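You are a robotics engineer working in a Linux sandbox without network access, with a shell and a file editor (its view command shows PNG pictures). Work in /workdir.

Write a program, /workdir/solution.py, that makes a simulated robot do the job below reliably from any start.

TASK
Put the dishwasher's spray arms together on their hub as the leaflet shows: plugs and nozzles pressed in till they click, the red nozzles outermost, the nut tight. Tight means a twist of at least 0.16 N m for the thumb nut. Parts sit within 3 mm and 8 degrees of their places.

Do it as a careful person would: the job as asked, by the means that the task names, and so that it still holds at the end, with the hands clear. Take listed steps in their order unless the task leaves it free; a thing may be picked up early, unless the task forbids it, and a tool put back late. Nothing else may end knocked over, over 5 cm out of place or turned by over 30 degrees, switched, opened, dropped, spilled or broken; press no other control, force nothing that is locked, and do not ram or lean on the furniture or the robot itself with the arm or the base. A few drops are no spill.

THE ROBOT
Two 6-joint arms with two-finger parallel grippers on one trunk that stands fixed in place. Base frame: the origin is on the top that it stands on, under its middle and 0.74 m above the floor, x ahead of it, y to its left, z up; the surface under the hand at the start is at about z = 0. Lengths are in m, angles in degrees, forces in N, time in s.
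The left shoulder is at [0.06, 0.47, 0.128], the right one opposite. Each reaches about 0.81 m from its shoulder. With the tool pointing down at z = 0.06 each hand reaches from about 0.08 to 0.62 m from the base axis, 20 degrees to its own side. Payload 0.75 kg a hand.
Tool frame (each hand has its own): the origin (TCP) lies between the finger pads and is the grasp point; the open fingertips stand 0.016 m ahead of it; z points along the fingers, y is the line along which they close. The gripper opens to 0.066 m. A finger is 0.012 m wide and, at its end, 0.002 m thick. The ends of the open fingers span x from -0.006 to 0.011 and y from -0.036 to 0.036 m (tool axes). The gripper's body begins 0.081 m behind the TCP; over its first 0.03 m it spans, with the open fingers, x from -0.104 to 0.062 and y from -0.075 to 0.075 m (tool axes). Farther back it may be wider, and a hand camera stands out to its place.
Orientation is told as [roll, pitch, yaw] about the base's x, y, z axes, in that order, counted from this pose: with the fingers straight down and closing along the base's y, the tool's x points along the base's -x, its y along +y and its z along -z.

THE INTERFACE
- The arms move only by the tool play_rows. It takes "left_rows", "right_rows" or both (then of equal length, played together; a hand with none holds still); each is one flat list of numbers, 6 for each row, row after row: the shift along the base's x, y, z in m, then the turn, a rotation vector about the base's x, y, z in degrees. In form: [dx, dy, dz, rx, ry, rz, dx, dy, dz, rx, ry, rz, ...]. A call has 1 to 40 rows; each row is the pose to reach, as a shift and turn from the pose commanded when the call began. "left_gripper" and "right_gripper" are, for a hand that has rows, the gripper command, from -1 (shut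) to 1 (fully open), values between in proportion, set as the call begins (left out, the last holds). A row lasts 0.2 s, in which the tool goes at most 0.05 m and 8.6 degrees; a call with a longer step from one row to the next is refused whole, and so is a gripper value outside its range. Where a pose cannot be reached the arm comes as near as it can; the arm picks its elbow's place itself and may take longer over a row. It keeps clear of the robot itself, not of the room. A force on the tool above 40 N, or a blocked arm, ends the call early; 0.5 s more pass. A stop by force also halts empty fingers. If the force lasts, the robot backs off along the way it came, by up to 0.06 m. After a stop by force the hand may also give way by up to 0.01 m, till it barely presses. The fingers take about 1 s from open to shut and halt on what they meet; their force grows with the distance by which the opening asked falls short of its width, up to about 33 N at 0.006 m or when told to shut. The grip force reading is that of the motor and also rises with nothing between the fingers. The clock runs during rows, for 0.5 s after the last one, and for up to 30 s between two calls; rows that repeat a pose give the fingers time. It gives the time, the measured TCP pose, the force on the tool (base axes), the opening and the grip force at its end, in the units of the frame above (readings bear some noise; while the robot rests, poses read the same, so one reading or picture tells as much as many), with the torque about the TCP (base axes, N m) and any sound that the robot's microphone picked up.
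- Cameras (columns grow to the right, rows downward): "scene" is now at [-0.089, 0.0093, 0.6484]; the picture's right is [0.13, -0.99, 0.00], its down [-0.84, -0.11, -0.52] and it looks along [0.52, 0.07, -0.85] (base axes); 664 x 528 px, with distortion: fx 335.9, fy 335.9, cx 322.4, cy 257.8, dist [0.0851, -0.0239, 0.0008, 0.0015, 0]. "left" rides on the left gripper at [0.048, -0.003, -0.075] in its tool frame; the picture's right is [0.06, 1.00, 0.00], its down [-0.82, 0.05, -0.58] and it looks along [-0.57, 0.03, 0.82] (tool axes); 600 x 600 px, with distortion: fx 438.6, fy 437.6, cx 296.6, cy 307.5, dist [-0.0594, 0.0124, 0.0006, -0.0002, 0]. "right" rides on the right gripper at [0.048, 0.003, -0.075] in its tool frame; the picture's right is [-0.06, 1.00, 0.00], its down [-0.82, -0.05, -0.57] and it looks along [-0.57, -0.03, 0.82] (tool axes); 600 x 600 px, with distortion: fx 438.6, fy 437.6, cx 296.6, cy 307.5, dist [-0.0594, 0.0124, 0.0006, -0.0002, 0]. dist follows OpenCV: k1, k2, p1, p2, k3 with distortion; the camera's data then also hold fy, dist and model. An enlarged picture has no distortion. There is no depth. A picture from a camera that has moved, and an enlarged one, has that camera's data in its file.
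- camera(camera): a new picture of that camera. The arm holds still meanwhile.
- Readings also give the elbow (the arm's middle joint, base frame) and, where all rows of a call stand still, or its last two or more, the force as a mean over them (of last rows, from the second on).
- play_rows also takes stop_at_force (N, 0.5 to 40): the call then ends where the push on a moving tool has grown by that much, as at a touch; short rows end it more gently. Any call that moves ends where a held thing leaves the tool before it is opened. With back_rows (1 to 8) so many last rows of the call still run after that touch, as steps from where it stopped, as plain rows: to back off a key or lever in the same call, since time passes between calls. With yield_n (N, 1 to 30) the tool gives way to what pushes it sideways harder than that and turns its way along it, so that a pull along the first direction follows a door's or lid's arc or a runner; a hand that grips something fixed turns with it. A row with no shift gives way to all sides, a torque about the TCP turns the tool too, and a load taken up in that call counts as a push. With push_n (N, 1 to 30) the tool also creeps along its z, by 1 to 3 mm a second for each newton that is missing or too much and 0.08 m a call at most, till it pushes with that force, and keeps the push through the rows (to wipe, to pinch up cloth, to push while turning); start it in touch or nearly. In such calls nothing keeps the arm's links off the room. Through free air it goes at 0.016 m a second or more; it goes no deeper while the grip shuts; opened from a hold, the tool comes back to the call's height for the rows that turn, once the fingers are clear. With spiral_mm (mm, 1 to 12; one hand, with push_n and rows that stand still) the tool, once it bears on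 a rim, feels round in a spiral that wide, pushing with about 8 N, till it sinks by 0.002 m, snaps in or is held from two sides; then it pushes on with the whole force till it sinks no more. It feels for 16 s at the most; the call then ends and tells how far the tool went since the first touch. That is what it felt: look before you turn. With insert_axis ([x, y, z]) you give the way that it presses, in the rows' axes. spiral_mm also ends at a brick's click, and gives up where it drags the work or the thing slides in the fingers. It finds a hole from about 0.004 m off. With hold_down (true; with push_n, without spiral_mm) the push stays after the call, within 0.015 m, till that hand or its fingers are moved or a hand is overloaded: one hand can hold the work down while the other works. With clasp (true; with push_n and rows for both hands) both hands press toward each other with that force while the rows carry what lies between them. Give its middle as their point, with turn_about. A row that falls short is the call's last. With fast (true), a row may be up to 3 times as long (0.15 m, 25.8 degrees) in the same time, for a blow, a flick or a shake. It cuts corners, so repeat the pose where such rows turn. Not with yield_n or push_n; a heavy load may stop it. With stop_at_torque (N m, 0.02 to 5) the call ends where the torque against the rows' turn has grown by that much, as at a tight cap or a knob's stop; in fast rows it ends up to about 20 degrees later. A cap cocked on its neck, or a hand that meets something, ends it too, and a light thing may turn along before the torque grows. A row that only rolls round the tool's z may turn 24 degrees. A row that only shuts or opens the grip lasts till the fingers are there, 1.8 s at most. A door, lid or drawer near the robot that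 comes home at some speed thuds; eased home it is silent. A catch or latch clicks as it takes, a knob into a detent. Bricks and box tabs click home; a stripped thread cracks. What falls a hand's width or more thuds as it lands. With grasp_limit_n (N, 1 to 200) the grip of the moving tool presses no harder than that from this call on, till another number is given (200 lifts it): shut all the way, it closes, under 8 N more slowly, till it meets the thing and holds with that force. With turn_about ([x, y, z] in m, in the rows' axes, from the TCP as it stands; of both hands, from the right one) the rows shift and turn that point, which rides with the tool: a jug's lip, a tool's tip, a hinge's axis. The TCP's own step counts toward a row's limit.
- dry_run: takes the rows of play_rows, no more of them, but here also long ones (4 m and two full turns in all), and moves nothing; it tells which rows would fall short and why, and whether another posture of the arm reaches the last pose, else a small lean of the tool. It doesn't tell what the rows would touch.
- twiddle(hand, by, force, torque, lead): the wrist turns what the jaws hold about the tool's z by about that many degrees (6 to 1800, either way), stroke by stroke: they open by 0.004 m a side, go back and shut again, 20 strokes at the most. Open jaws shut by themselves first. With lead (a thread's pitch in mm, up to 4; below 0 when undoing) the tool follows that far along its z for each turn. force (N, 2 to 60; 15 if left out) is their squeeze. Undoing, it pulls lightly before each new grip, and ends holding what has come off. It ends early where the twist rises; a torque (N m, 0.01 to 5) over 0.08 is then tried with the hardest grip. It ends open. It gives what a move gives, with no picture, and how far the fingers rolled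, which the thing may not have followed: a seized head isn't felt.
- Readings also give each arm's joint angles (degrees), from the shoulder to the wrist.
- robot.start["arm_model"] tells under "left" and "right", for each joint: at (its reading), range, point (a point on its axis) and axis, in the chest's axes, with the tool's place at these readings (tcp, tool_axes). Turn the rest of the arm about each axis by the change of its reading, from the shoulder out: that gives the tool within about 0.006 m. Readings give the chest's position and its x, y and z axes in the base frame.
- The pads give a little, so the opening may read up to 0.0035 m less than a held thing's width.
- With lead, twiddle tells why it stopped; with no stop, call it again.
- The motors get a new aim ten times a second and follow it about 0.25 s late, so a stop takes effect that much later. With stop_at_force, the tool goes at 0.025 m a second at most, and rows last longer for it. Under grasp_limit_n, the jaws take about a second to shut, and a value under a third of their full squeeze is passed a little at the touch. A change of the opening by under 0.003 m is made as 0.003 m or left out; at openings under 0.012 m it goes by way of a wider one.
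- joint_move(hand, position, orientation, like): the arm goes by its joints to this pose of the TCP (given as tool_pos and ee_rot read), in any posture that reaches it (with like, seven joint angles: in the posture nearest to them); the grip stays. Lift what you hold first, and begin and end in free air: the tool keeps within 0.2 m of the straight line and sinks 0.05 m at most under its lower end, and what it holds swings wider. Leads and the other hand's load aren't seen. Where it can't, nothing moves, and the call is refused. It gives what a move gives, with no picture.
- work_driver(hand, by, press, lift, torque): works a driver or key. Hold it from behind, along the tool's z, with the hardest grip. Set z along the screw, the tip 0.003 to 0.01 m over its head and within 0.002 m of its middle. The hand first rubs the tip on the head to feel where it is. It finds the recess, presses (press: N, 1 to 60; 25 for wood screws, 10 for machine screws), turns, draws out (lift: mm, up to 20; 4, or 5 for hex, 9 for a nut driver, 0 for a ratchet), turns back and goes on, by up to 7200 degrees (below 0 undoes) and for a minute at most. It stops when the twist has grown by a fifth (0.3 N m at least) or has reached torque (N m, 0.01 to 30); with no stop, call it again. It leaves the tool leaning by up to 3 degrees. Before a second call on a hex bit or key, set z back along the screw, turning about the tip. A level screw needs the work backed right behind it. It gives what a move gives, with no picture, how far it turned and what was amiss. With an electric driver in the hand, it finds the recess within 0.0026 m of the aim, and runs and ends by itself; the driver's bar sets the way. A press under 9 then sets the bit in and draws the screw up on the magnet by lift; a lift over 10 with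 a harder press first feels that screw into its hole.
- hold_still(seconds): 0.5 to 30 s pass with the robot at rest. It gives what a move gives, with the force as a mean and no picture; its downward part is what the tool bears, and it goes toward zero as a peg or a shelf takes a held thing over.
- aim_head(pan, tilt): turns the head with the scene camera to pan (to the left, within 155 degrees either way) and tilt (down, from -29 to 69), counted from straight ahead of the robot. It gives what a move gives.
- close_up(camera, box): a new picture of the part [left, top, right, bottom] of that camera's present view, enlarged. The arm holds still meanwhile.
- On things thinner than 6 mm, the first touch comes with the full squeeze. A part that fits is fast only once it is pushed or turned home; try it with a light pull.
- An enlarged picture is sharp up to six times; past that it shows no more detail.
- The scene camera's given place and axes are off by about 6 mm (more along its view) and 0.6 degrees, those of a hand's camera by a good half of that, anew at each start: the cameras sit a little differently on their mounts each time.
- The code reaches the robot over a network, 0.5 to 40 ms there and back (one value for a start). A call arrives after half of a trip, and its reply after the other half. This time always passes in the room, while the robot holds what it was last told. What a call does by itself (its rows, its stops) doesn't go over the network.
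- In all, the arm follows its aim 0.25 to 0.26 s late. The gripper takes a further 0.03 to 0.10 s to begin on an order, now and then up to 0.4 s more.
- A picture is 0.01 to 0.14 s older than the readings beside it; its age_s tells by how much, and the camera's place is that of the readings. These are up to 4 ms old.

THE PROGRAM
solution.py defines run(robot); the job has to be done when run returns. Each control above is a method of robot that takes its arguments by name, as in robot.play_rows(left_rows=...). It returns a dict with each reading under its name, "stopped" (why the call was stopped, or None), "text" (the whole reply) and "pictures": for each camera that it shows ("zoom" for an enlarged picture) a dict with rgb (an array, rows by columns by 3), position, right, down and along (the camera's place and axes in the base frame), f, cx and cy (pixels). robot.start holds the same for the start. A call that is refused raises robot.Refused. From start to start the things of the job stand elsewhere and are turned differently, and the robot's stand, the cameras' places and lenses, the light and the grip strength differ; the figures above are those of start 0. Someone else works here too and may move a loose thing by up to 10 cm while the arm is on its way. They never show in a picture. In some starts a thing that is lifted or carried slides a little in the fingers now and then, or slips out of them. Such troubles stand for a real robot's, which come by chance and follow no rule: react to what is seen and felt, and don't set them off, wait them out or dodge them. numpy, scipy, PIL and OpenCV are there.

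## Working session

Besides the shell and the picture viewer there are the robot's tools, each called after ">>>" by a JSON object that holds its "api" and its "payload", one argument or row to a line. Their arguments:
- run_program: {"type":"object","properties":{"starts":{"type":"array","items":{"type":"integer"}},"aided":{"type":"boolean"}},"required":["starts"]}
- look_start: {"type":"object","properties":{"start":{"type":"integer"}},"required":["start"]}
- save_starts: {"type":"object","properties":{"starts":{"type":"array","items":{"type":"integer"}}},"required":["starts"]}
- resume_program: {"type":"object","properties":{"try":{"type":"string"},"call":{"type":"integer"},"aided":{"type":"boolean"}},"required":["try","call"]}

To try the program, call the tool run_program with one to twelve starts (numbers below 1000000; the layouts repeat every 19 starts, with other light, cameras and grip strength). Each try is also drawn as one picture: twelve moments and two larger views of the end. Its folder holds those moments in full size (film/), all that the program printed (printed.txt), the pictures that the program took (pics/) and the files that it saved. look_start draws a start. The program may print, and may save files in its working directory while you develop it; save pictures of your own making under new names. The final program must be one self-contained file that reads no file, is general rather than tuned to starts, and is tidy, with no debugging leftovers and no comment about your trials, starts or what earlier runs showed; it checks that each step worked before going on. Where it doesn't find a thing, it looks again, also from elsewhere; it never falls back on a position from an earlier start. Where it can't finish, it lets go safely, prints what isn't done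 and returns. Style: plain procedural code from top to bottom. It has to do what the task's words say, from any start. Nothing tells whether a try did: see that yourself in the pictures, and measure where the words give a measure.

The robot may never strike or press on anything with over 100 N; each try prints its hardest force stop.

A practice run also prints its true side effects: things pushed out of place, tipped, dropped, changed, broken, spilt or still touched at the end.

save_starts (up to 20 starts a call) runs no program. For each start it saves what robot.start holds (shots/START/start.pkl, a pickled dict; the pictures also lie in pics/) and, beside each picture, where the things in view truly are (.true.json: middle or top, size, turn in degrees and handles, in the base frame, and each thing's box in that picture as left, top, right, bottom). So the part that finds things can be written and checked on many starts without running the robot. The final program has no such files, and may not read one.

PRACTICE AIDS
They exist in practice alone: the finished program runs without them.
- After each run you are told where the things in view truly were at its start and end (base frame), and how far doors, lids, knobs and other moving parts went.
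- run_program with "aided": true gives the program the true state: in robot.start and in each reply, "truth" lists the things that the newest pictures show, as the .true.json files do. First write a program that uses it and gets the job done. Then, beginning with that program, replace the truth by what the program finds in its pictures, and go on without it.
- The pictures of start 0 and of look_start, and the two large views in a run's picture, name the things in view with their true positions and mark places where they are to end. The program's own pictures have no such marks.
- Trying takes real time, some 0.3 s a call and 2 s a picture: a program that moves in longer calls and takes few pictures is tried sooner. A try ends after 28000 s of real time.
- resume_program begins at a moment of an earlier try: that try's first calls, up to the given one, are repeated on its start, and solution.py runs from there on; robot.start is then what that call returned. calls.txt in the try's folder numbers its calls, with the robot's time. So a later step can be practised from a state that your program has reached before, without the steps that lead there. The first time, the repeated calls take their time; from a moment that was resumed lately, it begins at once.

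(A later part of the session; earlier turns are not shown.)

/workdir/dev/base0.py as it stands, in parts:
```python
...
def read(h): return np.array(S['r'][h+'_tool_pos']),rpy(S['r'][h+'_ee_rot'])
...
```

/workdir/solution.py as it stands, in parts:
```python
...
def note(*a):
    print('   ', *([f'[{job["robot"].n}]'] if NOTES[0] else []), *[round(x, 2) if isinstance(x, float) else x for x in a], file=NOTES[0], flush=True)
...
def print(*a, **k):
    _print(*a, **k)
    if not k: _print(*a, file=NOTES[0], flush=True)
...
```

```bash
cd /workdir/src; cat f_plan.py g_hands.py
```

```text
# ---------------------------------------------------------------- choosing how to hold and where to go

BODY = np.array([[-104, -75, -120], [66, 75, -81]])
WRIST = np.array([[-104, -45, -220], [50, 45, -120]])
CAMERA = np.array([[25, -25, -100], [72, 25, -62]])
FINGER_TIP = np.array([[-1.7, 0], [8.4, 1.8]])
FINGER_ROOT = np.array([[-25, 0], [21, 31.5]])
LEANS = (0, 12, 24, 35, 44, 54, -12, -24, -36)
CAMERA_AXIS = np.array([-0.57, 0, 0.82])
EASY, NO_ROOM = 14, 20


def corners_of(box):
    return np.array(np.meshgrid(*box.T)).reshape(3, -1).T


def fixtures():
    """Points on the trays' rims and collars and on the robot's post and bases, and fences beyond the trays."""
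    right, left = job["trays"]["right"], job["trays"]["left"]
    rims = [tray + inset * (tray.mean(0) - tray) for tray in (right, left) for inset in (0, 0.03)]
    points = [np.linspace([*a, 12], [*b, 12], 100) for rim in rims for a, b in zip(rim, np.roll(rim, 1, 0))]
    axes = turn(z=heading(right[1] - right[0]))
    collared = [thing for thing in known_things() if thing["hand"] == "right" and tilt_of(thing["T"]) < 20]
    rows = np.array([thing["T"][:3, 3] @ axes for thing in collared]).reshape(-1, 3)
    points += [circle(8, 11, 8) + axes @ [u, v, 0] for u in rows[:, 0] for v in rows[:, 1]]
    for z in range(10, 330, 20):
        points.append(circle(50, z))
        points += [circle(100 if z < 40 else 70, z, 24) + arm["shoulder"] * [1, 1, 0] for arm in arms.values() if z < 180]
        points.append(grid((left[:, 0].max() + 30 + 0.3 * z, left[:, 1].min() - 40), (left[:, 0].max() + 30 + 0.3 * z, 600), 25) + [0, 0, z])
        for y in max(585, left[:, 1].max() + 30), min(-585, right[:, 1].min() - 180):
            points.append(grid((100, y), (600, y), 25) + [0, 0, z])
    for z in (20, 50, 80, 110):
        points.append(grid((315, right[:, 1].min() - 200), (600, right[:, 1].min() - 10 - 0.2 * z), 25) + [0, 0, z])
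    return np.vstack(points)


def surroundings(places, *but):
    points = np.vstack([job["fixtures"], *[apply(thing["T"], thing["shape"]["points"][::2]) for thing in known_things(*but)]])
    return points[KDTree(np.atleast_2d(places)[:, :2]).query(points[:, :2])[0] < 260]


def gap_to(points, low, high):
    """How far the nearest point lies outside a box, or below zero how far inside."""
    beyond = np.maximum(low - points, points - high)
    return (norm(np.maximum(beyond, 0), axis=1) + np.minimum(beyond.max(1), 0)).min(initial=100)


def pose_cost(arm, T, points, width, opening):
    """How awkward a pose of the tool is: out of easy reach, or tight among the points round it."""
    if not (reachable(arm, T) and reachable(arm, raised(T, TRAVEL_HEIGHT - apply(T, TIP)[2]), 25)):
        return np.inf
    q, local = joints_for(arm, T), apply(inv(T), points)
    body = min(*[gap_to(local, *box) for box in (BODY, WRIST, CAMERA)], apply(T, corners_of(BODY))[:, 2].min() - TRAY_FLOOR)
    back = np.clip((TIP[2] - local[:, 2]) / 66, 0, 1)[:, None, None]
    low, high = (FINGER_TIP + (FINGER_ROOT - FINGER_TIP) * back + [[0, width / 2], [0, opening / 2]]).transpose(1, 0, 2)
    local[:, 1] = np.abs(local[:, 1])
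    fingers = gap_to(local, np.c_[low, np.full(len(low), -81)], np.c_[high, np.full(len(low), TIP[2])])
    fingers = min(fingers, 2 + min(apply(T, finger_corners(opening, side))[:, 2].min() for side in (1, -1)))
    tight = 0.25 * max(4 - fingers, 0) ** 2 + 0.12 * max(14 - body, 0) ** 2
    awkward = abs(q[5]) / 90 + max(62 - q[2], 0) / 10 + max(45 - q[4], 0) / 15 + max(abs(q[3]) - 45, 0) / 15
    awkward += 0.7 * max(45 - q[2], 0) + 0.4 * max(132 - tilt_of(T), 0)
    return tight + awkward + 6 * (1 + T[2, 2]) + 4 * abs(T[2, 1])


def widths_of(thing, hold=np.eye(4)):
    """The width that the fingers close on, across a thing or end to end, and how wide they open round it."""
    shape = thing["shape"]
    if abs(hold[1, 2]) > 0.7:
        return shape["height"], shape["height"] + 4 + shape["radius"] / 2
    spare = 14 if shape["radius"] > 10 else 5 if on_its_side(thing["T"]) else 9
    return 2 * shape["radius"], min(2 * shape["radius"] + spare, FULL_OPENING)


def grips(thing):
    """Poses of the tool in which its pads lie flat on the sides of a thing, each with a price.
    One that lies on its side may also be taken end to end, even a little askew."""
    shape, T = thing["shape"], thing["T"]
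    low = T[2, 3] + shape["tips"] if tilt_of(T) < 45 else lowest_point(shape, T) + 1.5
    if on_its_side(T):
        ways = [(0, heading(T[:3, 2]) + yaw, side, False) for yaw in (0, 180) for side in (0, 12, -12, 24, -24)]
        ways += [(3 + abs(skew) / 6, heading(T[:3, 2]) + yaw + skew, 0, True) for yaw in (90, -90) for skew in (0, 13, -13)]
    else:
        ways = [(0, heading(T[:3, 0]) + yaw, 0, False) for yaw in range(0, 360, 180 if "boss" in shape else 15)]
    for (price, yaw, side, endwise), lean in product(ways, LEANS):
        middle = apply(T, [0, 0, shape["height"] / 2 if endwise else shape["grip"]])
        axes = turn(z=yaw) @ turn(x=side) @ turn(y=-lean) @ DOWN
        room = middle[2] - low - abs(axes[2, :2]) @ [5, widths_of(thing)[1] / 2]
        depth = np.clip(room / -axes[2, 2], 2, 2.5 if endwise else 12)
        yield price, pose(middle, axes) @ pose((0 if thing["kind"] == "nut" else -TIP[0], 0, depth - TIP[2]))


def seat_cost(thing, goal, tool):
    """A spray arm goes on across the right arm's line of reach, which brings both its ends within that reach.
    The nut needs an upright hand. A hand sees the most of a spray arm when its fingers close along it
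    and do not point away from the hub."""
    if "boss" in thing["shape"]:
        return (wrap(heading(goal[:3, 0]) - bearing_of(arms["right"], goal[:3, 3]) - 90, 180) / 12) ** 2
    if thing["kind"] == "nut" and tool[2, 2] > -0.997:
        return np.inf
    if thing["goes on"] == "hub":
        return 0
    along = the(thing["goes on"])["T"][:3, 0] @ tool[:3, :3]
    return 4 * (1 - along[1] ** 2) + 15 * max(along[2] * np.sign(thing["seat"][0, 3]), 0)


def best_goal(arm, thing, hold, goals):
    """Of goals, each a pose of the thing and a price (None on its seat), the best for this hold: its cost and pose."""
    best, points = (np.inf, None), surroundings(np.array([goal[:3, 3] for goal, _ in goals]), thing)
    for goal, price in goals:
        T = goal @ inv(hold)
        price = seat_cost(thing, goal, T) if price is None else price
        if price < best[0] and T[2, 2] < -0.5 and T[2, :3] @ CAMERA_AXIS < -0.3:
            best = cheapest([best, (price + pose_cost(arm, T, points, *widths_of(thing, hold)), goal)])
    return best


def tried_before(thing, T):
    """A price that makes the next try come at a thing from another side."""
    return 4 * sum(np.trace(T[:3, :3].T @ tried[:3, :3]) > 2.9 for tried in thing["tried"])


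def best_grip(arm, thing, goals):
    """The best grip on a thing from which one of the goals can be reached: its cost, and its pose or None."""
    points = surroundings(middle_of(thing), thing)
    costed = [(price + pose_cost(arm, T, points, *widths_of(thing, inv(T) @ thing["T"])), T) for price, T in grips(thing)]
    costed = [(cost + tried_before(thing, T), T) for cost, T in costed if cost < NO_ROOM]
    best, onward = (np.inf, None), {}
    for cost, T in sorted(costed, key=lambda pair: pair[0]):
        if cost >= best[0]:
            break
        hold = inv(T) @ thing["T"]
        slant = tuple(np.round(10 * hold[:3, 2])) + (round(hold[1, 1]) * ("boss" in thing["shape"]),)
        if slant not in onward:
            onward[slant] = best_goal(arm, thing, hold, goals)[0]
        if onward[slant] < min(NO_ROOM, best[0] - cost) and clears_own_base(arm, T, widths_of(thing, hold)[1]):
            best = (cost + onward[slant], T)
    return best


def all_round(T, price):
    """Goals that leave a part's turn about its own axis free."""
    return [(T @ pose(axes=turn(z=angle)), price) for angle in range(0, 360, 15)]


def goals_for(thing):
    return all_round(seat_of(thing), None)


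def clear_places(arm, thing):
    """The few roomiest places, on the table or a tray, within the arm's easy reach."""
    places = grid((190, -560), (460, 560), 10)
    places = places[np.abs(norm(places[:, :2] - arm["shoulder"][:2], axis=1) - 350) < 80]
    points = np.vstack([job["fixtures"], *[apply(other["T"], other["shape"]["points"]) for other in known_things(thing)]])
    room = KDTree(points[:, :2]).query(places[:, :2])[0]
    for place in places[peaks(room * (room > thing["shape"]["radius"] + 25), places, 72, 6)]:
        on_tray = any(cv2.pointPolygonTest(tray.astype(np.float32), place[:2], False) > 0 for tray in job["trays"].values())
        yield place + [0, 0, TRAY_FLOOR * on_tray]


def rests_for(arm, thing):
    """The best ways to put a part down in the clear, priced by how easily it is taken to its seat from there."""
    if "boss" in thing["shape"]:
        return [(thing["came from"], 0)]
    priced = {True: [], False: []}
    for place in clear_places(arm, thing):
        for T in (np.eye(4), *tumbles_of(thing["shape"])[:24:2]):
            cost = min(best_grip(arm, dict(thing, T=pose(place) @ T), goals_for(thing))[0], 2 * NO_ROOM)
            priced[bool(tilt_of(T) < 20)].append((cost / 4, pose(place) @ T))
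    upright, lying = (sorted(priced[key], key=lambda pair: pair[0]) for key in (True, False))
    topples = 6 * ("head" in thing["shape"])
    return [goal for price, T in [(price + topples, T) for price, T in upright[:2]] + lying[:10] for goal in all_round(T, price)]


# ---------------------------------------------------------------- picking and placing

SLIDES = sorted(product((0, 4, -4), (0, 4, -4), range(-30, 31, 6)), key=lambda slide: norm(np.divide(slide, (4, 4, 9))))


def check_grip(arm):
    thing = arm["held"]
    if thing and abs(arm["width"] - arm["closed_on"]) > 4:
        arm["held"] = None
        raise Trouble(f"the {thing['kind']} slipped out of the fingers")


def slid(arm, x, z, angle):
    """The hold after the part has slid and pivoted between the pads."""
    middle = apply(arm["hold"], [0, 0, arm["held"]["shape"]["grip"]])
    return pose(middle + [x, 0, z], turn(y=angle)) @ pose(-middle) @ arm["hold"]


def look(arm):
    """A picture from a hand. What the hand holds may have slid, so it is measured in that picture."""
    view, thing = past_fingers(photo(arm), arm), arm["held"]
    if thing:
        check_grip(arm)
        tool, best = tool_at(arm), dict(share=0.0)
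        thing["T"] = tool @ arm["hold"]
        own_view = view_for(view, thing)
        for slide in SLIDES:
            match = fit(own_view, thing["shape"], tool @ slid(arm, *slide), (2, 2, 2, 2), (12, 8, 5, 3, 2))
            best = match if match["share"] > best["share"] + 0.03 else best
            if best["share"] > 0.7:
                break
        if best["share"] < 0.5:
            raise Trouble(f"the {thing['kind']} cannot be made out between the fingers")
        note("hold", change_of(inv(tool) @ best["T"] @ inv(arm["hold"])), best["share"], best["count"], slide)
        thing["T"], arm["hold"] = best["T"], inv(tool) @ best["T"]
    return view


def spot(view, thing, window=15):
    """Find a resting thing in a hand's picture near where it was. A spray arm on the hub may have rocked."""
    square_up()
    rocks = bool(thing["base"])
    match = sight(view, thing, window, (5, 1.5, 1.3, 3) if rocks else (5, 1, 0.5, 3))
    note("spot", thing["kind"], (match.get("T", thing["T"]) - thing["T"])[:3, 3], change_of(match.get("T", thing["T"]) @ inv(thing["T"]))[3:], match["share"], match.get("count"))
    if match["share"] < (0.65 if rocks else 0.55):
        raise Trouble(f"the {thing['kind']} is not where it was")
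    if rocks:
        shift_thing(thing["base"], pose((match["T"] - thing["T"])[:3, 3] * [1, 1, 0]) @ thing["base"]["T"])
    shift_thing(thing, match["T"])


def follow(view, thing):
    """Keep track of a thing that was just seen and may now be mostly hidden."""
    match = fit(view_for(view, thing), thing["shape"], thing["T"], (1.5, 2, 0.6, 2), (20, 12, 8, 5, 3, 2))
    note("follow", thing["kind"], (match["T"] - thing["T"])[:3, 3], change_of(match["T"] @ inv(thing["T"]))[3:], match["share"], match["count"])
    if match["share"] > 0.6 and match["count"] > 25:
        shift_thing(thing, match["T"])


def dipped(arm, q, depth, point):
    """The joints with the shoulder alone turned, so far that this point of the tool sinks by depth."""
    return q - np.eye(6)[1] * depth / jacobian(arm, q, point)[2, 1]


def miss_of(arm, goal, point, gap=0):
    """How far to the side and above its goal a point of the tool gets by sinking through the gap."""
    above = (apply(tool_at(arm), point) - apply(goal, point))[2]
    q = dipped(arm, arm["q"], above * (gap > 0), point)
    return norm((apply(tool_at(arm, q), point) - apply(goal, point))[:2]), above - gap


def settle(arm, goal, within, point=TIP, gap=0):
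    """Move until the readings put this point of the tool at its goal, or in line with it a gap above."""
    hover = tool_at(arm, dipped(arm, joints_for(arm, goal), -gap, point))
    for attempt in range(10):
        move(arm, hover, stride=7, point=point)
        aside, above = miss_of(arm, goal, point, gap)
        if aside < within + 0.04 * attempt and abs(above) < (2 if gap else 1) + 0.1 * attempt:
            break
        if attempt > 1 and max(aside, above) > 4:
            raise Trouble(f"something is in the {arm['name']} hand's way")
    note("settle", attempt, aside, above)


def relax(arm):
    """Stop pushing, without moving."""
    drive(arm, [arm["q"]] * 2, touching=True)


def take(arm, thing, grip):
    """Pick a thing up with this grip, looking at it twice on the way down."""
    hold = inv(grip) @ thing["T"]
    width, opening = widths_of(thing, hold)
    thing["tried"].append(grip)
    make_room_for(arm)
    travel(arm, backed_off(grip, 60), opening=min(opening + 25, FULL_OPENING))
    spot(look(arm), thing, 25)
    move(arm, backed_off(thing["T"] @ inv(hold), 24), stride=25, opening=opening)
    spot(look(arm), thing, 8)
    grip = thing["T"] @ inv(hold)
    move(arm, backed_off(grip, 16))
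    settle(arm, grip, 1)
    set_fingers(arm, 0)
    note("width", arm["width"], width, apply(inv(grip) @ tool_at(arm), TIP) - TIP)
    if not -4.5 < arm["width"] - width < 2:
        set_fingers(arm, opening)
        raise Trouble(f"the fingers did not close on the {thing['kind']}")
    hold = inv(tool_at(arm)) @ thing["T"]
    hold[1, 3] -= apply(hold, [0, 0, thing["shape"]["height"] / 2])[1]
    arm.update(held=thing, hold=hold, closed_on=arm["width"])
    thing.update({"hand": arm["name"], "came from": thing["T"]})
    move(arm, raised(tool_at(arm), 30), stride=10)
    check_grip(arm)


def let_go(arm, thing):
    arm["held"] = None
    relax(arm)
    set_fingers(arm, widths_of(thing, inv(tool_at(arm)) @ thing["T"])[1])


def bear_down(arm, path, push):
    """Follow a path of joint angles and bear down at its end with this force."""
    forces = [0] * len(path) + [push / 3, 2 * push / 3, push, push]
    return drive(arm, path + [path[-1]] * 4, push=np.outer(forces, [0, 0, -1]), touching=True)


def dip(arm, depth, push, point=TIP):
    """Sink by the shoulder alone, so that friction keeps the other joints where they were lined up."""
    depths = np.linspace(0, depth, int(depth / 2.5) + 2)[1:]
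    return bear_down(arm, [dipped(arm, arm["q"], depth, point) for depth in depths], push)


def press(arm, most):
    """Push straight down, harder and harder until something clicks, and ease off again."""
    start, job["clicked"] = tool_at(arm), False
    for push in range(8, most + 1, 4):
        q = joints_for(arm, raised(start, max((tool_at(arm) - start)[2, 3], -12)))
        reply = drive(arm, [q] * 4, push=np.outer(push + np.array([-3, -1.5, 0, 0]), [0, 0, -1]), touching=True)
        note("press", push, apply(tool_at(arm), TIP) - apply(start, TIP), reply[arm["name"] + "_contact_force"], arm["width"])
        if job["clicked"] or norm(reply[arm["name"] + "_contact_force"]) > 0.85 * most:
            break
    drive(arm, [q] * 4, push=np.outer(push * np.array([0.6, 0.3, 0, 0]), [0, 0, -1]), touching=True)


def foot_of(arm):
    """Where in the tool the held part's origin is."""
    return arm["hold"][:3, 3]


def set_down(arm, rests):
    """Put the held part down in one of these ways. If need be, it pivots between the pads as it lands."""
    thing = arm["held"]
    for angle in sorted(range(-36, 37, 12), key=abs):
        hold = slid(arm, 0, 0, angle)
        cost, goal = best_goal(arm, thing, hold, rests)
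        if cost < NO_ROOM:
            break
    else:
        raise Trouble(f"there is no way to put the {thing['kind']} down as it is held")
    travel(arm, raised(goal, 20) @ inv(hold))
    check_grip(arm)
    settle(arm, goal @ inv(hold), 1.5, gap=4)
    dip(arm, 6, 1.5)
    thing["T"] = pose((tool_at(arm) @ hold - goal)[:3, 3] * [1, 1, 0]) @ goal
    let_go(arm, thing)
    move(arm, backed_off(tool_at(arm), 30), stride=10)


def turn_over(arm, thing):
    """If the arm can, put a part down so that it is easier to take to its seat; tells whether it did."""
    rests = rests_for(arm, thing)
    note("rests", np.array([rest[1] for rest in rests[::24]]))
    cost, grip = best_grip(arm, thing, rests) if rests else (np.inf, None)
    if grip is not None:
        note("via", cost, 180 - tilt_of(grip), joints_for(arm, grip))
        take(arm, thing, grip)
        set_down(arm, rests)
    return grip is not None


def fetch(thing):
    """Pick a part up so that it can be put on its seat. One that lies awkwardly is first put down another way."""
    for limit in EASY if on_its_side(thing["T"]) else np.inf, np.inf, np.inf:
        hands = sorted(arms.values(), key=lambda arm: arm["name"] != thing["hand"])
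        for arm in hands:
            cost, grip = best_grip(arm, thing, goals_for(thing))
            note("grip", thing["kind"], arm["name"], cost, None if grip is None else (180 - tilt_of(grip), joints_for(arm, grip)))
            if cost < limit:
                take(arm, thing, grip)
                return arm
        for arm in [] if "boss" in thing["shape"] else hands:
            if turn_over(arm, thing):
                break
    raise Trouble(f"there is no way to take the {thing['kind']} as it lies")


def entry_of(thing):
    """How far above its seat a part can catch: on its hole's rim, or on the step in the spindle."""
    return thing["shape"].get("entry", SPINDLE_STEP - thing["seat"][2, 3])


def height_over_seat(thing):
    return (inv(seat_of(thing)) @ thing["T"])[2, 3]


def rocking(thing):
    """How far a spray arm sinks at a part's seat as it rocks on the spindle under a push."""
    return 0.05 * abs(thing["seat"][0, 3])


def in_hole(view, thing):
    """Whether the stem of the held plug or nozzle is in its hole, seen while its push rocks the spray arm.
    A glimpse of that arm is enough if the part has sunk deeper than rocking alone would let it."""
    base, side = the(thing["goes on"]), np.sign(thing["seat"][0, 3])
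    view, edge = view_for(view, base), pose((16 * side, 0, 0))
    rocked = [edge @ pose(axes=turn(y=rock * side, z=spin)) @ inv(edge) for spin in (0, 3, -3) for rock in (3, 0)]
    matches = [fit(view, base["shape"], base["T"] @ T, (1.5, 2, 1.3, 2), (20, 12, 8, 5, 3, 2)) for T in rocked]
    best = max(matches, key=lambda match: match["share"])
    foot = (inv(best["T"] @ thing["seat"]) @ thing["T"])[:3, 3]
    note("in hole", thing["kind"], int(thing["seat"][0, 3]), thing["seat"][:3, :3] @ foot, change_of(inv(base["T"]) @ best["T"]), best["share"], best["count"])
    if best["count"] > 25:
        return best["share"] > 0.6 and norm(foot[:2]) < 1.5 and foot[2] < entry_of(thing) - 1.2
    return best["share"] > 0.6 and norm(foot[:2]) < 3 and height_over_seat(thing) < entry_of(thing) - rocking(thing) - 3


def peek_past(arm, T, target):
    """The pose, shifted on the level, if there is room, until the camera sees the target past the held part."""
    thing, eye, options = arm["held"], apply(T, arm["mount"][:3, 3]), [(NO_ROOM, T)]
    points, into_part = surroundings(target, thing), inv(T @ arm["hold"])
    for x, y in product((-0.2, -0.28, -0.36), (0, 0.25, -0.25, 0.5, -0.5)):
        ray = T[:3, :3] @ [x, y, 1]
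        shift = target - eye - ray * (target - eye)[2] / ray[2]
        if not hidden_by(thing["shape"], apply(into_part, circle(8) + target - shift), apply(into_part, eye)).any():
            options.append((3 * abs(y) - 8 * x + pose_cost(arm, pose(shift) @ T, points, 0, 0), pose(shift) @ T))
    return cheapest(options)[1]


def centre_on_stud(view, nut):
    """The narrow arm sits loosely on the spindle, so the nut's seat is set by the stud itself."""
    base = the(nut["goes on"])
    match = fit(view, STUD, pose(apply(seat_of(nut), [0, 0, entry_of(nut)])), (1.5, 0.5, 0.3, 0.1), (12, 8, 5, 3, 2))
    note("stud", (inv(base["T"]) @ match["T"])[:3, 3], match["share"], match["count"])
    if match["share"] > 0.7:
        nut["seat"][:2, 3] = (inv(base["T"]) @ match["T"])[:2, 3]


def line_up(arm, offset):
    """Look past the held part at its seat, then bring it in line with that (but for an offset), just clear of it."""
    def tool_over_entry(height):
        return pose(offset) @ seat_of(thing) @ pose((0, 0, entry_of(thing) + height)) @ inv(arm["hold"])

    thing, base = arm["held"], the(arm["held"]["goes on"])
    on_hub, roomy = base is the("hub"), "boss" in thing["shape"]
    gap = 4 + (SPINDLE_TOP - SPINDLE_STEP) * on_hub
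    clear = gap + (30 if "nozzle" in thing["kind"] else 22)
    square_up()
    cost, goal = best_goal(arm, thing, arm["hold"], goals_for(thing))
    if cost >= NO_ROOM:
        raise Trouble(f"there is no way to put the {thing['kind']} in place as it is held")
    thing["seat"] = inv(base["T"]) @ goal
    travel(arm, peek_past(arm, tool_over_entry(clear), apply(tool_over_entry(gap - 4), foot_of(arm))))
    view = look(arm)
    spot(view, base)
    if thing["kind"] == "nut":
        centre_on_stud(view, thing)
    move(arm, tool_over_entry(clear), tool_over_entry(gap + (16 if roomy else 8)), stride=15)
    for attempt in range(7):
        settle(arm, tool_over_entry(0), 1 if roomy else 0.5, foot_of(arm), gap)
        view = look(arm)
        if not on_hub:
            follow(view, base)
        aside, above = miss_of(arm, tool_over_entry(0), foot_of(arm), gap)
        note("lined up", aside, above)
        if aside < (1.4 if roomy else 0.8) + 0.1 * attempt and abs(above) < 3:
            return
    raise Trouble(f"the {thing['kind']} could not be lined up")


def inspect(arm, thing, find_base=spot):
    """Look at a part that was let go on its base; gives how high it stands over its seat."""
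    view, shape = look(arm), thing["shape"].get("head", thing["shape"])
    find_base(view, thing["base"])
    view, seat = view_for(view, thing), seat_of(thing)
    for leans in [(0, 0, 0)], circle(6, count=6):
        guesses = [raised(seat, height) @ pose(axes=turn(*lean)) for height in range(0, 10, 3) for lean in leans]
        best = max((fit(view, shape, guess, (0.7, 2, 3, 3)) for guess in guesses), key=lambda match: match["share"])
        if best["share"] > 0.6:
            break
    note("inspect", thing["kind"], change_of(inv(seat) @ best["T"]), best["share"], best["count"])
    if best["share"] < 0.5 or tilt_of(inv(seat) @ best["T"]) > 8 + 2 * (inv(seat) @ best["T"])[2, 3]:
        raise Trouble(f"the {thing['kind']} is not on its seat")
    thing["T"] = best["T"]
    return height_over_seat(thing)
```

```bash
cd /workdir/src; cat h_job.py x_dev.py x_main.py x_e7.py
```

```text
# ---------------------------------------------------------------- the job

TRIES = 8
STROKE = 160
SNUG, TIGHT = 0.09, 0.25


def place_for_hub(hub):
    """The nearest place to slide the hub to where both hands work on it with ease, well clear of the robot's post."""
    here = hub["T"][:3, 3]
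    points = surroundings(here, *[thing for thing in things if thing["base"] or thing is hub])
    points = points[points[:, 2] < 40, :2]
    least = min(norm(points - here[:2], axis=1).min() - 1, 85)
    best = (np.inf, here)
    for place in [here * [1, 1, 0], *grid((250, -160), (340, 100), 10)]:
        way = np.linspace(here[:2], place[:2], 8)
        reach = {name: norm(place[:2] - arm["shoulder"][:2]) for name, arm in arms.items()}
        cost = max(reach["right"] - 485, 0) + max(reach["left"] - 560, 0) + max(245 - place[0], 0) + 0.15 * norm(place - here)
        if cost < best[0] and norm(points - way[:, None], axis=2).min() > least:
            best = (cost, place)
    return best[1]


def spindle_grips(arm, hub, way):
    """Grips low on the bare spindle, each with its cost for dragging the hub this way."""
    low = max([49] + [thing["T"][2, 3] + thing["shape"]["height"] for thing in things if thing["base"] is hub])
    points = surroundings(hub["T"][:3, 3] + way, hub)
    for yaw in range(0, 360, 15) if low < 112 else ():
        for lean in (15, 25, 35):
            T = tool_pose(hub["T"][:3, 3] + [0, 0, low + 14], yaw, lean) @ pose((0, 0, 6))
            cost = sum(pose_cost(arm, pose(shift) @ T, points, 14, 40) for shift in (0 * way, way))
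            yield cost + 8 * (1 - (T[:3, 1] @ way / norm(way)) ** 2), arm, T


def centre_hub():
    """If the hub stands awkwardly, take it by its spindle and drag it to a better place."""
    hub = the("hub")
    place = place_for_hub(hub)
    way = (place - hub["T"][:3, 3]) * [1, 1, 0]
    free = [arm for arm in arms.values() if arm["calibrated"] and not arm["held"] and norm(way) > 15]
    options = [option for arm in free for option in spindle_grips(arm, hub, way) if option[0] < 2 * NO_ROOM]
    if not options:
        return
    _, arm, grip = cheapest(options)
    hold = inv(grip) @ hub["T"]
    make_room_for(arm)
    travel(arm, raised(grip, 175 - apply(grip, TIP)[2]), opening=FULL_OPENING)
    spot(look(arm), hub, 20)
    move(arm, hub["T"] @ inv(hold), stride=25, opening=40)
    set_fingers(arm, 0)
    note("spindle", arm["name"], arm["width"], way)
    if not 9 < arm["width"] < 17:
        raise Trouble("the fingers did not close on the spindle")
    goal, hold, drag = tool_at(arm), inv(tool_at(arm)) @ hub["T"], np.zeros(3)
    for _ in range(8):
        way = (place - (tool_at(arm) @ hold)[:3, 3]) * [1, 1, 0]
        if norm(way) < 8:
            break
        step = way * min(0.8, 60 / norm(way))
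        path = [joints_for(arm, T) for T in between(arm, goal, pose(step) @ goal, 6)]
        drags = np.linspace(drag, 3 * way / norm(way), len(path))
        drive(arm, path, push=drags, touching=True)
        goal, drag = pose(step) @ goal, drags[-1]
    relax(arm)
    shift_thing(hub, pose(((tool_at(arm) @ hold) - hub["T"])[:3, 3] * [1, 1, 0]) @ hub["T"])
    set_fingers(arm, FULL_OPENING)
    move(arm, raised(tool_at(arm), TRAVEL_HEIGHT - apply(tool_at(arm), TIP)[2]))
    spot(look(arm), hub, 20)


def aims_for(arm, thing):
    """Offsets for the tries at a seat. The spindle is hidden under a part, so those step in and out along the
    arm's reach. A nozzle is aimed at the outer edge of its hole, where it does not spin the spray arm away."""
    if thing["goes on"] == "hub":
        return np.outer((-0.5, -1.5, 0.5, -0.5, -2.5, 1.5, -0.5), turn(z=bearing_of(arm, seat_of(thing)[:3, 3]))[:, 0])
    outward = the(thing["goes on"])["T"][:3, 0] * np.sign(thing["seat"][0, 3])
    return np.outer((0.9, 0.9, 0.9, -0.6, 0.9, 0.9, 0), outward) * ("nozzle" in thing["kind"])


def start_in(arm):
    """Start the held part in its hole or on the spindle, and see that it has not caught on a rim."""
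    thing = arm["held"]
    on_hub = thing["goes on"] == "hub"
    for offset in aims_for(arm, thing):
        line_up(arm, offset)
        hover, job["clicked"] = tool_at(arm), False
        dip(arm, height_over_seat(thing) - entry_of(thing) + rocking(thing) + 4, 0, foot_of(arm))
        dip(arm, 8 if on_hub else 4, 3, foot_of(arm))
        if job["clicked"]:
            return
        view = look(arm)
        if "head" in thing["shape"]:
            if in_hole(view, thing):
                return
        else:
            if not on_hub:
                follow(view, the(thing["goes on"]))
            note("started", (inv(seat_of(thing)) @ thing["T"])[:3, 3], entry_of(thing))
            if height_over_seat(thing) < entry_of(thing) - (7 if on_hub else 4):
                return
        move(arm, raised(hover, 6), stride=8)
    raise Trouble(f"the {thing['kind']} does not go onto its seat")


def slide_down(arm):
    """Lower the held part along the spindle to its seat, in stages that show if it hangs."""
    thing = arm["held"]
    goal = raised(tool_at(arm), -height_over_seat(thing))
    for stage in (*range(int(height_over_seat(thing)) - 22, 5, -22), 0):
        path = [joints_for(arm, T) for T in between(arm, tool_at(arm), raised(goal, stage), 10)]
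        if stage:
            drive(arm, path, touching=True)
        else:
            bear_down(arm, path, 3)
        check_grip(arm)
        note("stage", stage, (tool_at(arm) - goal)[:3, 3])
        if (tool_at(arm) - goal)[2, 3] > stage + 7:
            raise Trouble(f"the {thing['kind']} hangs on the spindle")


def check_seat(arm, thing):
    travel(arm, viewpoint(arm, middle_of(thing), 20, 0, 0, 15), opening=FULL_OPENING)
    if abs(inspect(arm, thing)) > 4:
        raise Trouble(f"the {thing['kind']} is not down on its seat")


def over_head(thing, axes):
    """The tool with these axes and its fingertips, or their lower corner if it leans, on a plug's or nozzle's head."""
    top = apply(thing["T"], [0, 0, thing["shape"]["height"]])
    return pose(top, axes) @ pose(-TIP - [4 * (axes[2, 2] > -0.999), 0, 0])


def press_again(arm, thing, axes):
    """Press a plug or nozzle that stands in its hole, by turns held by its head and with the shut fingers on top."""
    thing["presses"] += 1
    if thing["presses"] % 2:
        grip = pose(middle_of(thing), axes) @ pose((-TIP[0], 0, 4 - TIP[2]))
        move(arm, raised(grip, 18), opening=widths_of(thing)[1])
        settle(arm, grip, 0.7)
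        set_fingers(arm, 0)
        dip(arm, rocking(thing), 3)
        press(arm, 32)
        let_go(arm, thing)
    else:
        move(arm, raised(over_head(thing, axes), 12), opening=0)
        settle(arm, over_head(thing, axes), 0.7, gap=4)
        dip(arm, 4 + rocking(thing), 3)
        press(arm, 36)


def press_home(arm, thing):
    """Check a plug or nozzle, and press it from one side after another until it has clicked home."""
    points = surroundings(middle_of(thing), thing)
    for _ in range(3):
        ways = [over_head(thing, tool_pose(np.zeros(3), yaw, lean)[:3, :3]) for yaw in range(0, 360, 15) for lean in (0, 12, 24)]
        way = min(ways, key=lambda T: pose_cost(arm, T, points, 0, 0) + seat_cost(thing, thing["T"], T) + tried_before(thing, T))
        thing["tried"].append(way)
        travel(arm, raised(way, 25), opening=40)
        if inspect(arm, thing) < 2.8 and job["clicked"]:
            return
        press_again(arm, thing, way[:3, :3])
        move(arm, raised(over_head(thing, way[:3, :3]), 25), stride=15, opening=40)
        if inspect(arm, thing) < (2.8 if job["clicked"] else 1.8):
            return
    raise Trouble(f"the {thing['kind']} did not click home")


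def tighten(arm, nut):
    """Screw the nut down stroke by stroke: quickly while it is far from its seat, then feeling for the twist."""
    def upright_over_nut():
        T = pose(nut["T"][:3, 3] + [0, 0, 4.5 + TIP[2]], DOWN)
        return T @ pose(axes=turn(z=joints_for(arm, T)[5] - arm["q"][5]))

    travel(arm, raised(upright_over_nut(), 35), opening=46)
    inspect(arm, nut)
    move(arm, raised(upright_over_nut(), 10), stride=15)
    free, twist, snug_steps = [], 0, 0
    for _ in range(14):
        roll(arm, arm["q"][5] - STROKE)
        left = inspect(arm, nut, follow)
        settle(arm, upright_over_nut(), 0.7, np.zeros(3))
        set_fingers(arm, 0)
        if not 29 < arm["width"] < 36:
            raise Trouble("the fingers did not close on the nut")
        dip(arm, 0.5, 2)
        while arm["q"][5] > 2 - STROKE and twist < TIGHT and snug_steps < 12:
            felt = roll(arm, min(3 if twist > SNUG else 12 if left < 3.5 else 110, arm["q"][5] + STROKE))
            free += [felt] if len(free) < 5 else []
            twist = felt - min(np.median(free), 0.15)
            snug_steps = snug_steps + 1 if twist > SNUG else 0
            if twist > 0.06 or left > 3.5: note("twist", arm["q"][5], felt, twist, arm["width"])
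        set_fingers(arm, 46)
        if twist >= TIGHT or snug_steps >= 12:
            break
    move(arm, raised(tool_at(arm), 35), stride=12)
    if inspect(arm, nut) > 2.5 or twist < 0.2:
        raise Trouble("the nut is not tight")


def choose_end(thing):
    """Of two like parts, the first goes to the end nearer the robot's post. The second may lie on its side
    and then needs the room at the far end for a leaning hand."""
    for twin in things:
        if twin["kind"] == thing["kind"] and not twin["done"] and twin["seat"][0, 3] == -thing["seat"][0, 3] != 0:
            if norm(seat_of(twin)[:2, 3]) < norm(seat_of(thing)[:2, 3]):
                thing["seat"], twin["seat"] = twin["seat"], thing["seat"]


def fit_part(thing):
    """Take a part from wherever it is now to the end of its step in the leaflet."""
    arm = arms[thing["hand"]]
    if thing["T"] is None:
        hunt(thing)
    if thing["T"] is None:
        thing.update(base=the(thing["goes on"]), T=seat_of(thing))
    if not thing["base"]:
        arm = arm if arm["held"] else fetch(thing)
        make_room_for(arm)
        start_in(arm)
        if thing["goes on"] == "hub":
            slide_down(arm)
        thing.update(base=the(thing["goes on"]), T=tool_at(arm) @ arm["hold"], tried=[], presses=0)
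        if "head" in thing["shape"] and not job["clicked"] and tilt_of(tool_at(arm)) > 160:
            arm["held"], thing["presses"] = None, 1
            press(arm, 28)
        let_go(arm, thing)
        move(arm, backed_off(tool_at(arm), 25), stride=12)
    make_room_for(arm)
    finish = tighten if thing["kind"] == "nut" else press_home if "head" in thing["shape"] else check_seat
    finish(arm, thing)
    thing["done"], job["clicked"] = True, False


def calibrate_next_arm():
    arm = min((arm for arm in arms.values() if not arm["calibrated"]),
              key=lambda arm: norm(arm["shoulder"] - the("hub")["T"][:3, 3]))
    make_room_for(arm)
    calibrate(arm)


def clear_hands(afresh):
    """After trouble, open empty fingers and draw both hands back. To start the step afresh,
    also put down what they hold and stop trusting that its part is on its seat."""
    for arm in arms.values():
        with suppress(Trouble):
            check_grip(arm)
        if not arm["held"] and arm["width"] < 55:
            set_fingers(arm, arm["width"] + 10)
        if arm["aim"] is None:
            take_command(arm)
        park(arm)
    for arm in arms.values():
        if arm["held"] and afresh:
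            set_down(arm, rests_for(arm, arm["held"]))
            park(arm)
    for thing in things:
        if thing["base"] and not thing["done"]:
            thing.update(T=seat_of(thing), base=None if afresh else thing["base"])


def persist(step, *arguments):
    """Do a step. When it goes wrong, clear the hands, look over the table anew and try again."""
    for attempt in range(TRIES):
        try:
            if attempt or "fixtures" not in job:
                clear_hands(afresh=attempt % 2 == 0)
                survey()
            if the("hub")["T"] is None:
                hunt(the("hub"))
            if the("hub")["T"] is None:
                raise Trouble("the hub is nowhere to be seen")
            centre_hub()
            return step(*arguments)
        except Trouble as trouble:
            print(f"Trying again, as {trouble}.")
            checkpoint("trouble")
    raise Trouble("the tries are used up")


def set_up(robot):
    job.clear()
    job.update(robot=robot, clicked=False)
    arms.update({name: set_up_arm(name, robot.start) for name in ("left", "right")})
    take_readings(robot.start)
    things[:] = [{"kind": kind, "shape": SHAPES[kind], "hand": SHAPES[kind]["zone"], "goes on": base,
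                  "seat": pose((x, 0, z)), "T": None, "base": None, "done": base is None, "doubt": 8, "tried": [], "presses": 0}
                 for kind, base, x, z in [("hub", None, 0, 0), *LEAFLET]]
    robot.aim_head(pan=0, tilt=56)


def run(robot):
    set_up(robot)
    try:
        while not all(arm["calibrated"] for arm in arms.values()):
            persist(calibrate_next_arm)
            checkpoint("calibrated")
        for thing in things:
            if not thing["done"]:
                choose_end(thing)
                persist(fit_part, thing)
                checkpoint(thing["kind"])
    except Trouble as trouble:
        print(f"Giving up: {trouble}.")
    for _ in range(3):
        with suppress(Trouble):
            clear_hands(afresh=True)
            break
    undone = [thing["kind"] for thing in things if not thing["done"]]
    print("Not fitted: " + ", ".join(undone) if undone else "The spray arms are put together.")


# ---- development only
import pickle, time, os
np.set_printoptions(precision=2, suppress=True, linewidth=200)
NOTES = [None]
def note(*a):
    print('   ', *([f'[{job["robot"].n}]'] if NOTES[0] else []), *[round(x, 2) if isinstance(x, float) else x for x in a], file=NOTES[0], flush=True)
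def dump_state():
    idx = lambda t: None if t is None else [k for k, o in enumerate(things) if o is t][0]
    return pickle.dumps(({n: dict(a, held=idx(a['held'])) for n, a in arms.items()}, [{k: idx(v) if k == 'base' else v for k, v in t.items() if k != 'shape'} for t in things], {k: v for k, v in job.items() if k != 'robot'}))
def load_state(b):
    A, T, J = pickle.loads(b); things[:] = [dict(t, shape=SHAPES[t['kind']]) for t in T]; job.update(J)
    if isinstance(job.get('trays'), list): job['trays'] = dict(zip(('right', 'left'), job['trays']))
    for t in things: t.setdefault('tried', []); t.setdefault('presses', 0)
    for t in things: t['base'] = None if t.get('base') is None else things[t['base']]
    arms.update({n: dict(a, held=None if a['held'] is None else things[a['held']]) for n, a in A.items()})
    for a in arms.values(): a.setdefault('scene_shift', np.zeros(3))
class Spy:
    def __init__(s, robot):
        s.r = robot; s.start = robot.start; s.Refused = robot.Refused; s.n = 0; s.t0 = time.time(); s.t = robot.start.get('t'); s.truth = robot.start.get('truth'); s.log = []
    def __getattr__(s, name):
        def call(**kw):
            r = getattr(s.r, name)(**kw); s.n += 1; s.t = r.get('t', s.t)
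            if r.get('truth'): s.truth = r['truth']
            d = {k: v for k, v in r.items() if k != 'pictures'}
            if r.get('pictures'):
                d['pictures'] = {}
                for c, p in r['pictures'].items():
                    d['pictures'][c] = {k: v for k, v in p.items() if k != 'rgb'}
                    cv2.imwrite(f'c{s.n:04d}.png', p['rgb'][:, :, ::-1], [cv2.IMWRITE_PNG_COMPRESSION, 1])
            s.log.append(dict(n=s.n, call=name, kw=kw, reply=d, tag=job.get('tag'), state=dump_state() if r.get('pictures') else None))
            if r.get('stopped'): print(f'  [{s.n}] STOP', r['stopped'])
            snd = [l for l in r.get('text', '').split('\n') if 'sound' in l.lower() or 'heard' in l.lower()]
            if snd: note(snd)
            return r
        return call
    def save(s):
        st = {k: v for k, v in s.start.items() if k != 'pictures'}; st['pictures'] = {c: {k: v for k, v in p.items() if k != 'rgb'} for c, p in s.start.get('pictures', {}).items()}
        pickle.dump((st, s.log), open('log.pkl', 'wb'))
        print('calls', s.n, 'sim', s.t, 'real', round(time.time() - s.t0))

def checkpoint(name):
    r = job['robot']; job['t'] = r.t; job['n'] = r.n + job.get('n0', 0); open(f'cp_{job["n"]:04d}.pkl', 'wb').write(dump_state()); note(f'== {name}: call {job["n"]} t {r.t}')
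def restore(robot):
    """on a resumed try, load the checkpoint whose joint readings match"""
    import glob
    if robot.start['t'] < 1: return None
    for f in sorted(glob.glob('/workdir/runs/*/cp_*.pkl'), key=os.path.getmtime, reverse=True):
        A = pickle.load(open(f, 'rb'))[0]
        if all(np.abs(inverse(a, read_pose(robot.start, n)) - a['q']).max() < 0.25 for n, a in A.items()) and abs(pickle.load(open(f, 'rb'))[2].get('t', -9) - robot.start['t']) < 3:
            load_state(open(f, 'rb').read()); job['robot'] = robot; job['n0'] = job['n']; print('restored', f); return os.path.basename(f)[3:-4]
    raise Exception('no checkpoint')
_run, _set_up, _print = run, set_up, print
def set_up(robot):
    if not restore(robot): _set_up(robot)
def print(*a, **k):
    _print(*a, **k)
    if not k: _print(*a, file=NOTES[0], flush=True)
def run(robot):
    robot = Spy(robot); NOTES[0] = open('notes.txt', 'w')
    try: _run(robot)
    finally: robot.save()

_fetch = fetch
def fetch(thing):
    arm = _fetch(thing)
    rng = job.setdefault("rng", np.random.default_rng(int(abs(job["robot"].start["left_tool_pos"][0]) * 1e4 + abs(job["robot"].start["right_tool_pos"][1]) * 1e6)))
    plan = job.setdefault("drops", [rng.choice([1, 2, 5, 6]), rng.choice([3, 4, 7]), rng.integers(8, 13)])
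    k = [n for n, t in enumerate(things) if t is thing][0]
    if k in plan:
        plan.remove(k)
        part = max(rng.uniform(-0.5, 0.8), 0)
        make_room_for(arm)
        if part:
            here = tool_at(arm)
            travel(arm, raised(pose((seat_of(thing) - here)[:3, 3] * [part, part, 0]) @ here, TRAVEL_HEIGHT - apply(here, TIP)[2]))
        print("TEST DROP", thing["kind"], round(part, 2), apply(tool_at(arm), TIP).round())
        set_fingers(arm, arm["width"] + 6); set_fingers(arm, 0); check_grip(arm)
    return arm
```

```bash
cd /workdir/src; cat > final.py <<'EOF'
import re, py_compile
src = "".join(open(f).read() for f in "a_base.py b_shapes.py c_see.py d_arm.py e_look.py f_plan.py g_hands.py h_job.py".split())
out = [l for l in src.split("\n") if not re.match(r"\s*(note|checkpoint)\(", l) and not re.match(r"\s*if .*: note\(", l)]
open("../solution.py", "w").write("\n".join(out).rstrip("\n") + "\n")
py_compile.compile("../solution.py", doraise=True)
print(len(out), "lines; longest", max(map(len, out)), "; leftovers:", [l for l in out if "note(" in l or "checkpoint" in l])
EOF
python3 final.py; python3 t41.py 036 | tail -12; ls ../runs | grep 036; cat ed.py
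```

```text
1749 lines; longest 182 ; leftovers: []
36_start107 221 118 lean 49 from -58 tilt [-0.03  0.05] [-0.4  0.3 12.8] [0.1 1.2 7. ] [0.3 1.  6.5] | foot [-0.6 -0.2 10.6] roll -0.2 rock 2.3 spin 0.6 0.95 125
36_start107 233 118 lean 46 from -57 tilt [-0.01  0.04] [ 0.4  0.1 15.5] [1.2 1.  5.3] [1.6 2.  4.6] | foot [ 0.9 -0.7  8.1] roll 0.1 rock 2.1 spin 1.2 0.97 124
36_start107 480 48 lean 1 from -103 tilt [ 0.   -0.02] [ 0.7 -0.7 12.2] [-0.5 -1.   6.3] [-0.6 -1.4  4.5] | foot [-0.4 -0.1  6.1] roll 0.2 rock 2.9 spin -1.5 0.89 118
36_start107 509 -48 lean 2 from -14 tilt [ 0.01 -0.01] [-1.1  0.2 13.3] [-0.5 -0.   5.9] [-0.4 -0.7  4.3] | foot [0.  0.1 5.6] roll 0.1 rock -3.1 spin 1.5 0.88 117
36_start107 535 84 lean 12 from 89 tilt [ 0.   -0.02] [ 0.8  0.  12.3] [-0.3 -0.3  4. ] [-0.3 -0.8  2.5] | foot [-0.1  0.3  6.6] roll 0.6 rock 3.0 spin -1.0 0.86 162
36_start107 562 -84 lean 1 from 57 tilt [0. 0.] [-0.9  0.2 13. ] [-0.8 -0.6  5.9] [-0.9 -1.4  5.3] | foot [-0.3  2.1  9.5] roll -0.2 rock -3.1 spin 2.3 0.87 142
36_start107 573 -84 lean 1 from 87 tilt [-0.  0.] [-1.6  0.2 13.6] [-1.4 -0.6  6.2] [-1.5 -1.2  5.9] | foot [-0.3  4.7  9.9] roll -0.3 rock -2.8 spin 3.9 0.9 138
36_start107 584 -83 lean 2 from 98 tilt [-0.01 -0.01] [-1.   0.2 13.7] [-0.6 -0.3  4.7] [-0.6 -0.5  2.3] | foot [-0.2  0.1  5.9] roll -0.4 rock -2.9 spin 0.7 0.9 143
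36_start107 649 120 lean 44 from 90 tilt [-0.   -0.01] [ 1.2 -0.3 12.3] [ 0.1 -1.1  2.9] [-0.2 -2.   0.1] | foot [-0.2  0.1  6. ] roll 0.3 rock 3.2 spin -1.1 0.93 65
36_start107 691 -120 lean 43 from 119 tilt [-0.   -0.04] [-1.6  0.4 13.2] [-0.1 -0.2  2.4] [ 0.2  0.7 -1.6] | foot [-0.   0.   4.2] roll -0.5 rock -3.0 spin -0.3 0.9 156
36_start109 241 118 lean 2 from -101 tilt [ 0.01 -0.03] [ 0.3 -0.3 14.3] [0.  0.8 3.4] [-0.1  1.2 -1.1] | foot [-0.1  0.2  0.6] roll 0.1 rock 1.5 spin 0.6 0.92 97
36_start109 268 -118 lean 2 from -112 tilt [-0.   -0.03] [-0.3 -0.3 13.3] [-0.   0.7  1. ] [ 0.1  1.2 -2. ] | foot [-0.2 -0.1  0.7] roll 0.0 rock -1.9 spin -0.3 0.98 92
036_start100
036_start101
036_start102
036_start103
036_start104
036_start105
036_start106
036_start107
036_start108
036_start109
def edit(f, *pairs):
    s=open(f).read()
    for a,b in pairs:
        assert s.count(a)==1,(f,a,s.count(a))
        s=s.replace(a,b)
    open(f,'w').write(s)
def cut(f,a,b,new):
    s=open(f).read(); i=s.index(a); j=s.index(b,i) if b else len(s)
    open(f,'w').write(s[:i]+new+s[j:])
```

```bash
cd /workdir/runs; for s in 101 103 104; do echo "=== $s"; grep -n -A14 "TEST DROP" 036_start$s/notes.txt | tail -42 | cut -c1-170; done
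```

```text
=== 101
63:TEST DROP wide arm 0.16 [321. 228. 182.]
64-    [101] ['heard: thud']
65-Trying again, as the wide arm slipped out of the fingers.
66-    [102] == trouble: call 102 t 192.2
67-    [109] survey hub 1.12 [273.65 -55.25   0.  ] 0.0
68-    [109] survey narrow arm 1.3 [324.13 195.24  16.75] 0.0
69-    [109] survey spacer 1.4 [441.55 110.7   14.75] 0.0
70-    [109] survey nut 1.42 [ 449.03 -444.77   16.75] 0.0
71-    [109] survey plug 1.31 [ 423.58 -287.7    21.75] 0.0
72-    [109] survey plug 1.27 [ 437.05 -366.98   21.75] 0.0
73-    [109] survey red nozzle 1.2 [ 342.81 -380.44   21.25] 0.0
74-    [109] survey red nozzle 1.04 [ 256.06 -519.58   13.22] 90.0
75-    [109] survey white nozzle 1.32 [ 254.56 -396.9    21.25] 0.0
76-    [109] survey white nozzle 1.27 [ 241.09 -317.62   21.25] 0.0
77-    [109] survey white nozzle 1.27 [ 330.84 -302.66   21.25] 0.0
=== 103
27:TEST DROP ring 0.79 [274.  -6. 188.]
28-    [68] ['heard: thud']
29-Trying again, as the ring slipped out of the fingers.
30-    [69] == trouble: call 69 t 134.6
31-    [76] survey hub 1.22 [279.68 -46.21   0.  ] 0.0
32-    [76] survey wide arm 1.31 [310.58 306.57  19.75] 0.0
33-    [76] survey narrow arm 1.33 [322.48 223.31  16.75] 0.0
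34-    [76] survey spacer 1.41 [449.03 142.11  14.75] 0.0
35-    [76] survey nut 1.43 [ 429.58 -456.74   16.75] 0.0
36-    [76] survey plug 1.25 [ 434.06 -298.17   21.75] 0.0
37-    [76] survey plug 1.23 [ 432.56 -378.95   21.75] 0.0
38-    [76] survey red nozzle 1.2 [ 338.32 -375.96   21.25] 0.0
39-    [76] survey red nozzle 1.18 [ 265.04 -477.69   13.22] 90.0
40-    [76] survey white nozzle 1.32 [ 248.57 -372.96   21.25] 0.0
41-    [76] survey white nozzle 1.29 [ 250.07 -293.68   21.25] 0.0
--
86:TEST DROP plug 0.53 [ 299. -135.  184.]
87-    [143] ['heard: thud']
88-Trying again, as the plug slipped out of the fingers.
89-    [144] == trouble: call 144 t 277.4
90-    [151] survey hub 1.05 [279.68 -46.21   0.  ] 0.0
91-    [151] turn wide arm 0.0 0.34
92-    [151] survey narrow arm 1.32 [322.48 223.31  16.75] 0.0
93-    [151] survey spacer 1.41 [449.03 142.11  14.75] 0.0
94-    [151] survey nut 1.43 [ 429.58 -456.74   16.75] 0.0
95-    [151] survey plug 1.25 [ 432.56 -378.95   21.75] 0.0
96-    [151] survey red nozzle 1.21 [ 338.32 -375.96   21.25] 0.0
97-    [151] survey red nozzle 1.17 [ 265.04 -477.69   13.22] 90.0
98-    [151] survey white nozzle 1.32 [ 248.57 -372.96   21.25] 0.0
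99-    [151] survey white nozzle 1.3 [ 250.07 -293.68   21.25] 0.0
100-    [151] survey white nozzle 1.26 [ 335.33 -455.24   21.25] 0.0
=== 104
105:TEST DROP plug 0.78 [ 385. -139.  187.]
106-    [170] ['heard: thud']
107-Trying again, as the plug slipped out of the fingers.
108-    [171] == trouble: call 171 t 318.7
109-    [178] survey hub 1.04 [270.64 -40.19   0.  ] 0.0
110-    [178] turn wide arm 0.0 0.34
111-    [178] survey narrow arm 1.33 [338.99 314.13  16.75] 0.0
112-    [178] survey spacer 1.4 [471.47 224.38  14.75] 0.0
113-    [178] survey nut 1.44 [ 419.11 -344.55   16.75] 0.0
114-    [178] survey red nozzle 1.29 [ 321.87 -268.26   21.25] 0.0
115-    [178] survey red nozzle 1.18 [ 209.69 -346.05   13.22] 90.0
116-    [178] survey white nozzle 1.3 [ 233.61 -272.74   21.25] 0.0
117-    [178] survey white nozzle 1.3 [ 320.37 -188.98   21.25] 0.0
118-    [178] survey white nozzle 1.3 [ 230.62 -191.97   21.25] 0.0
119-    [178] survey white nozzle 1.22 [ 326.36 -349.03   21.25] 0.0
```

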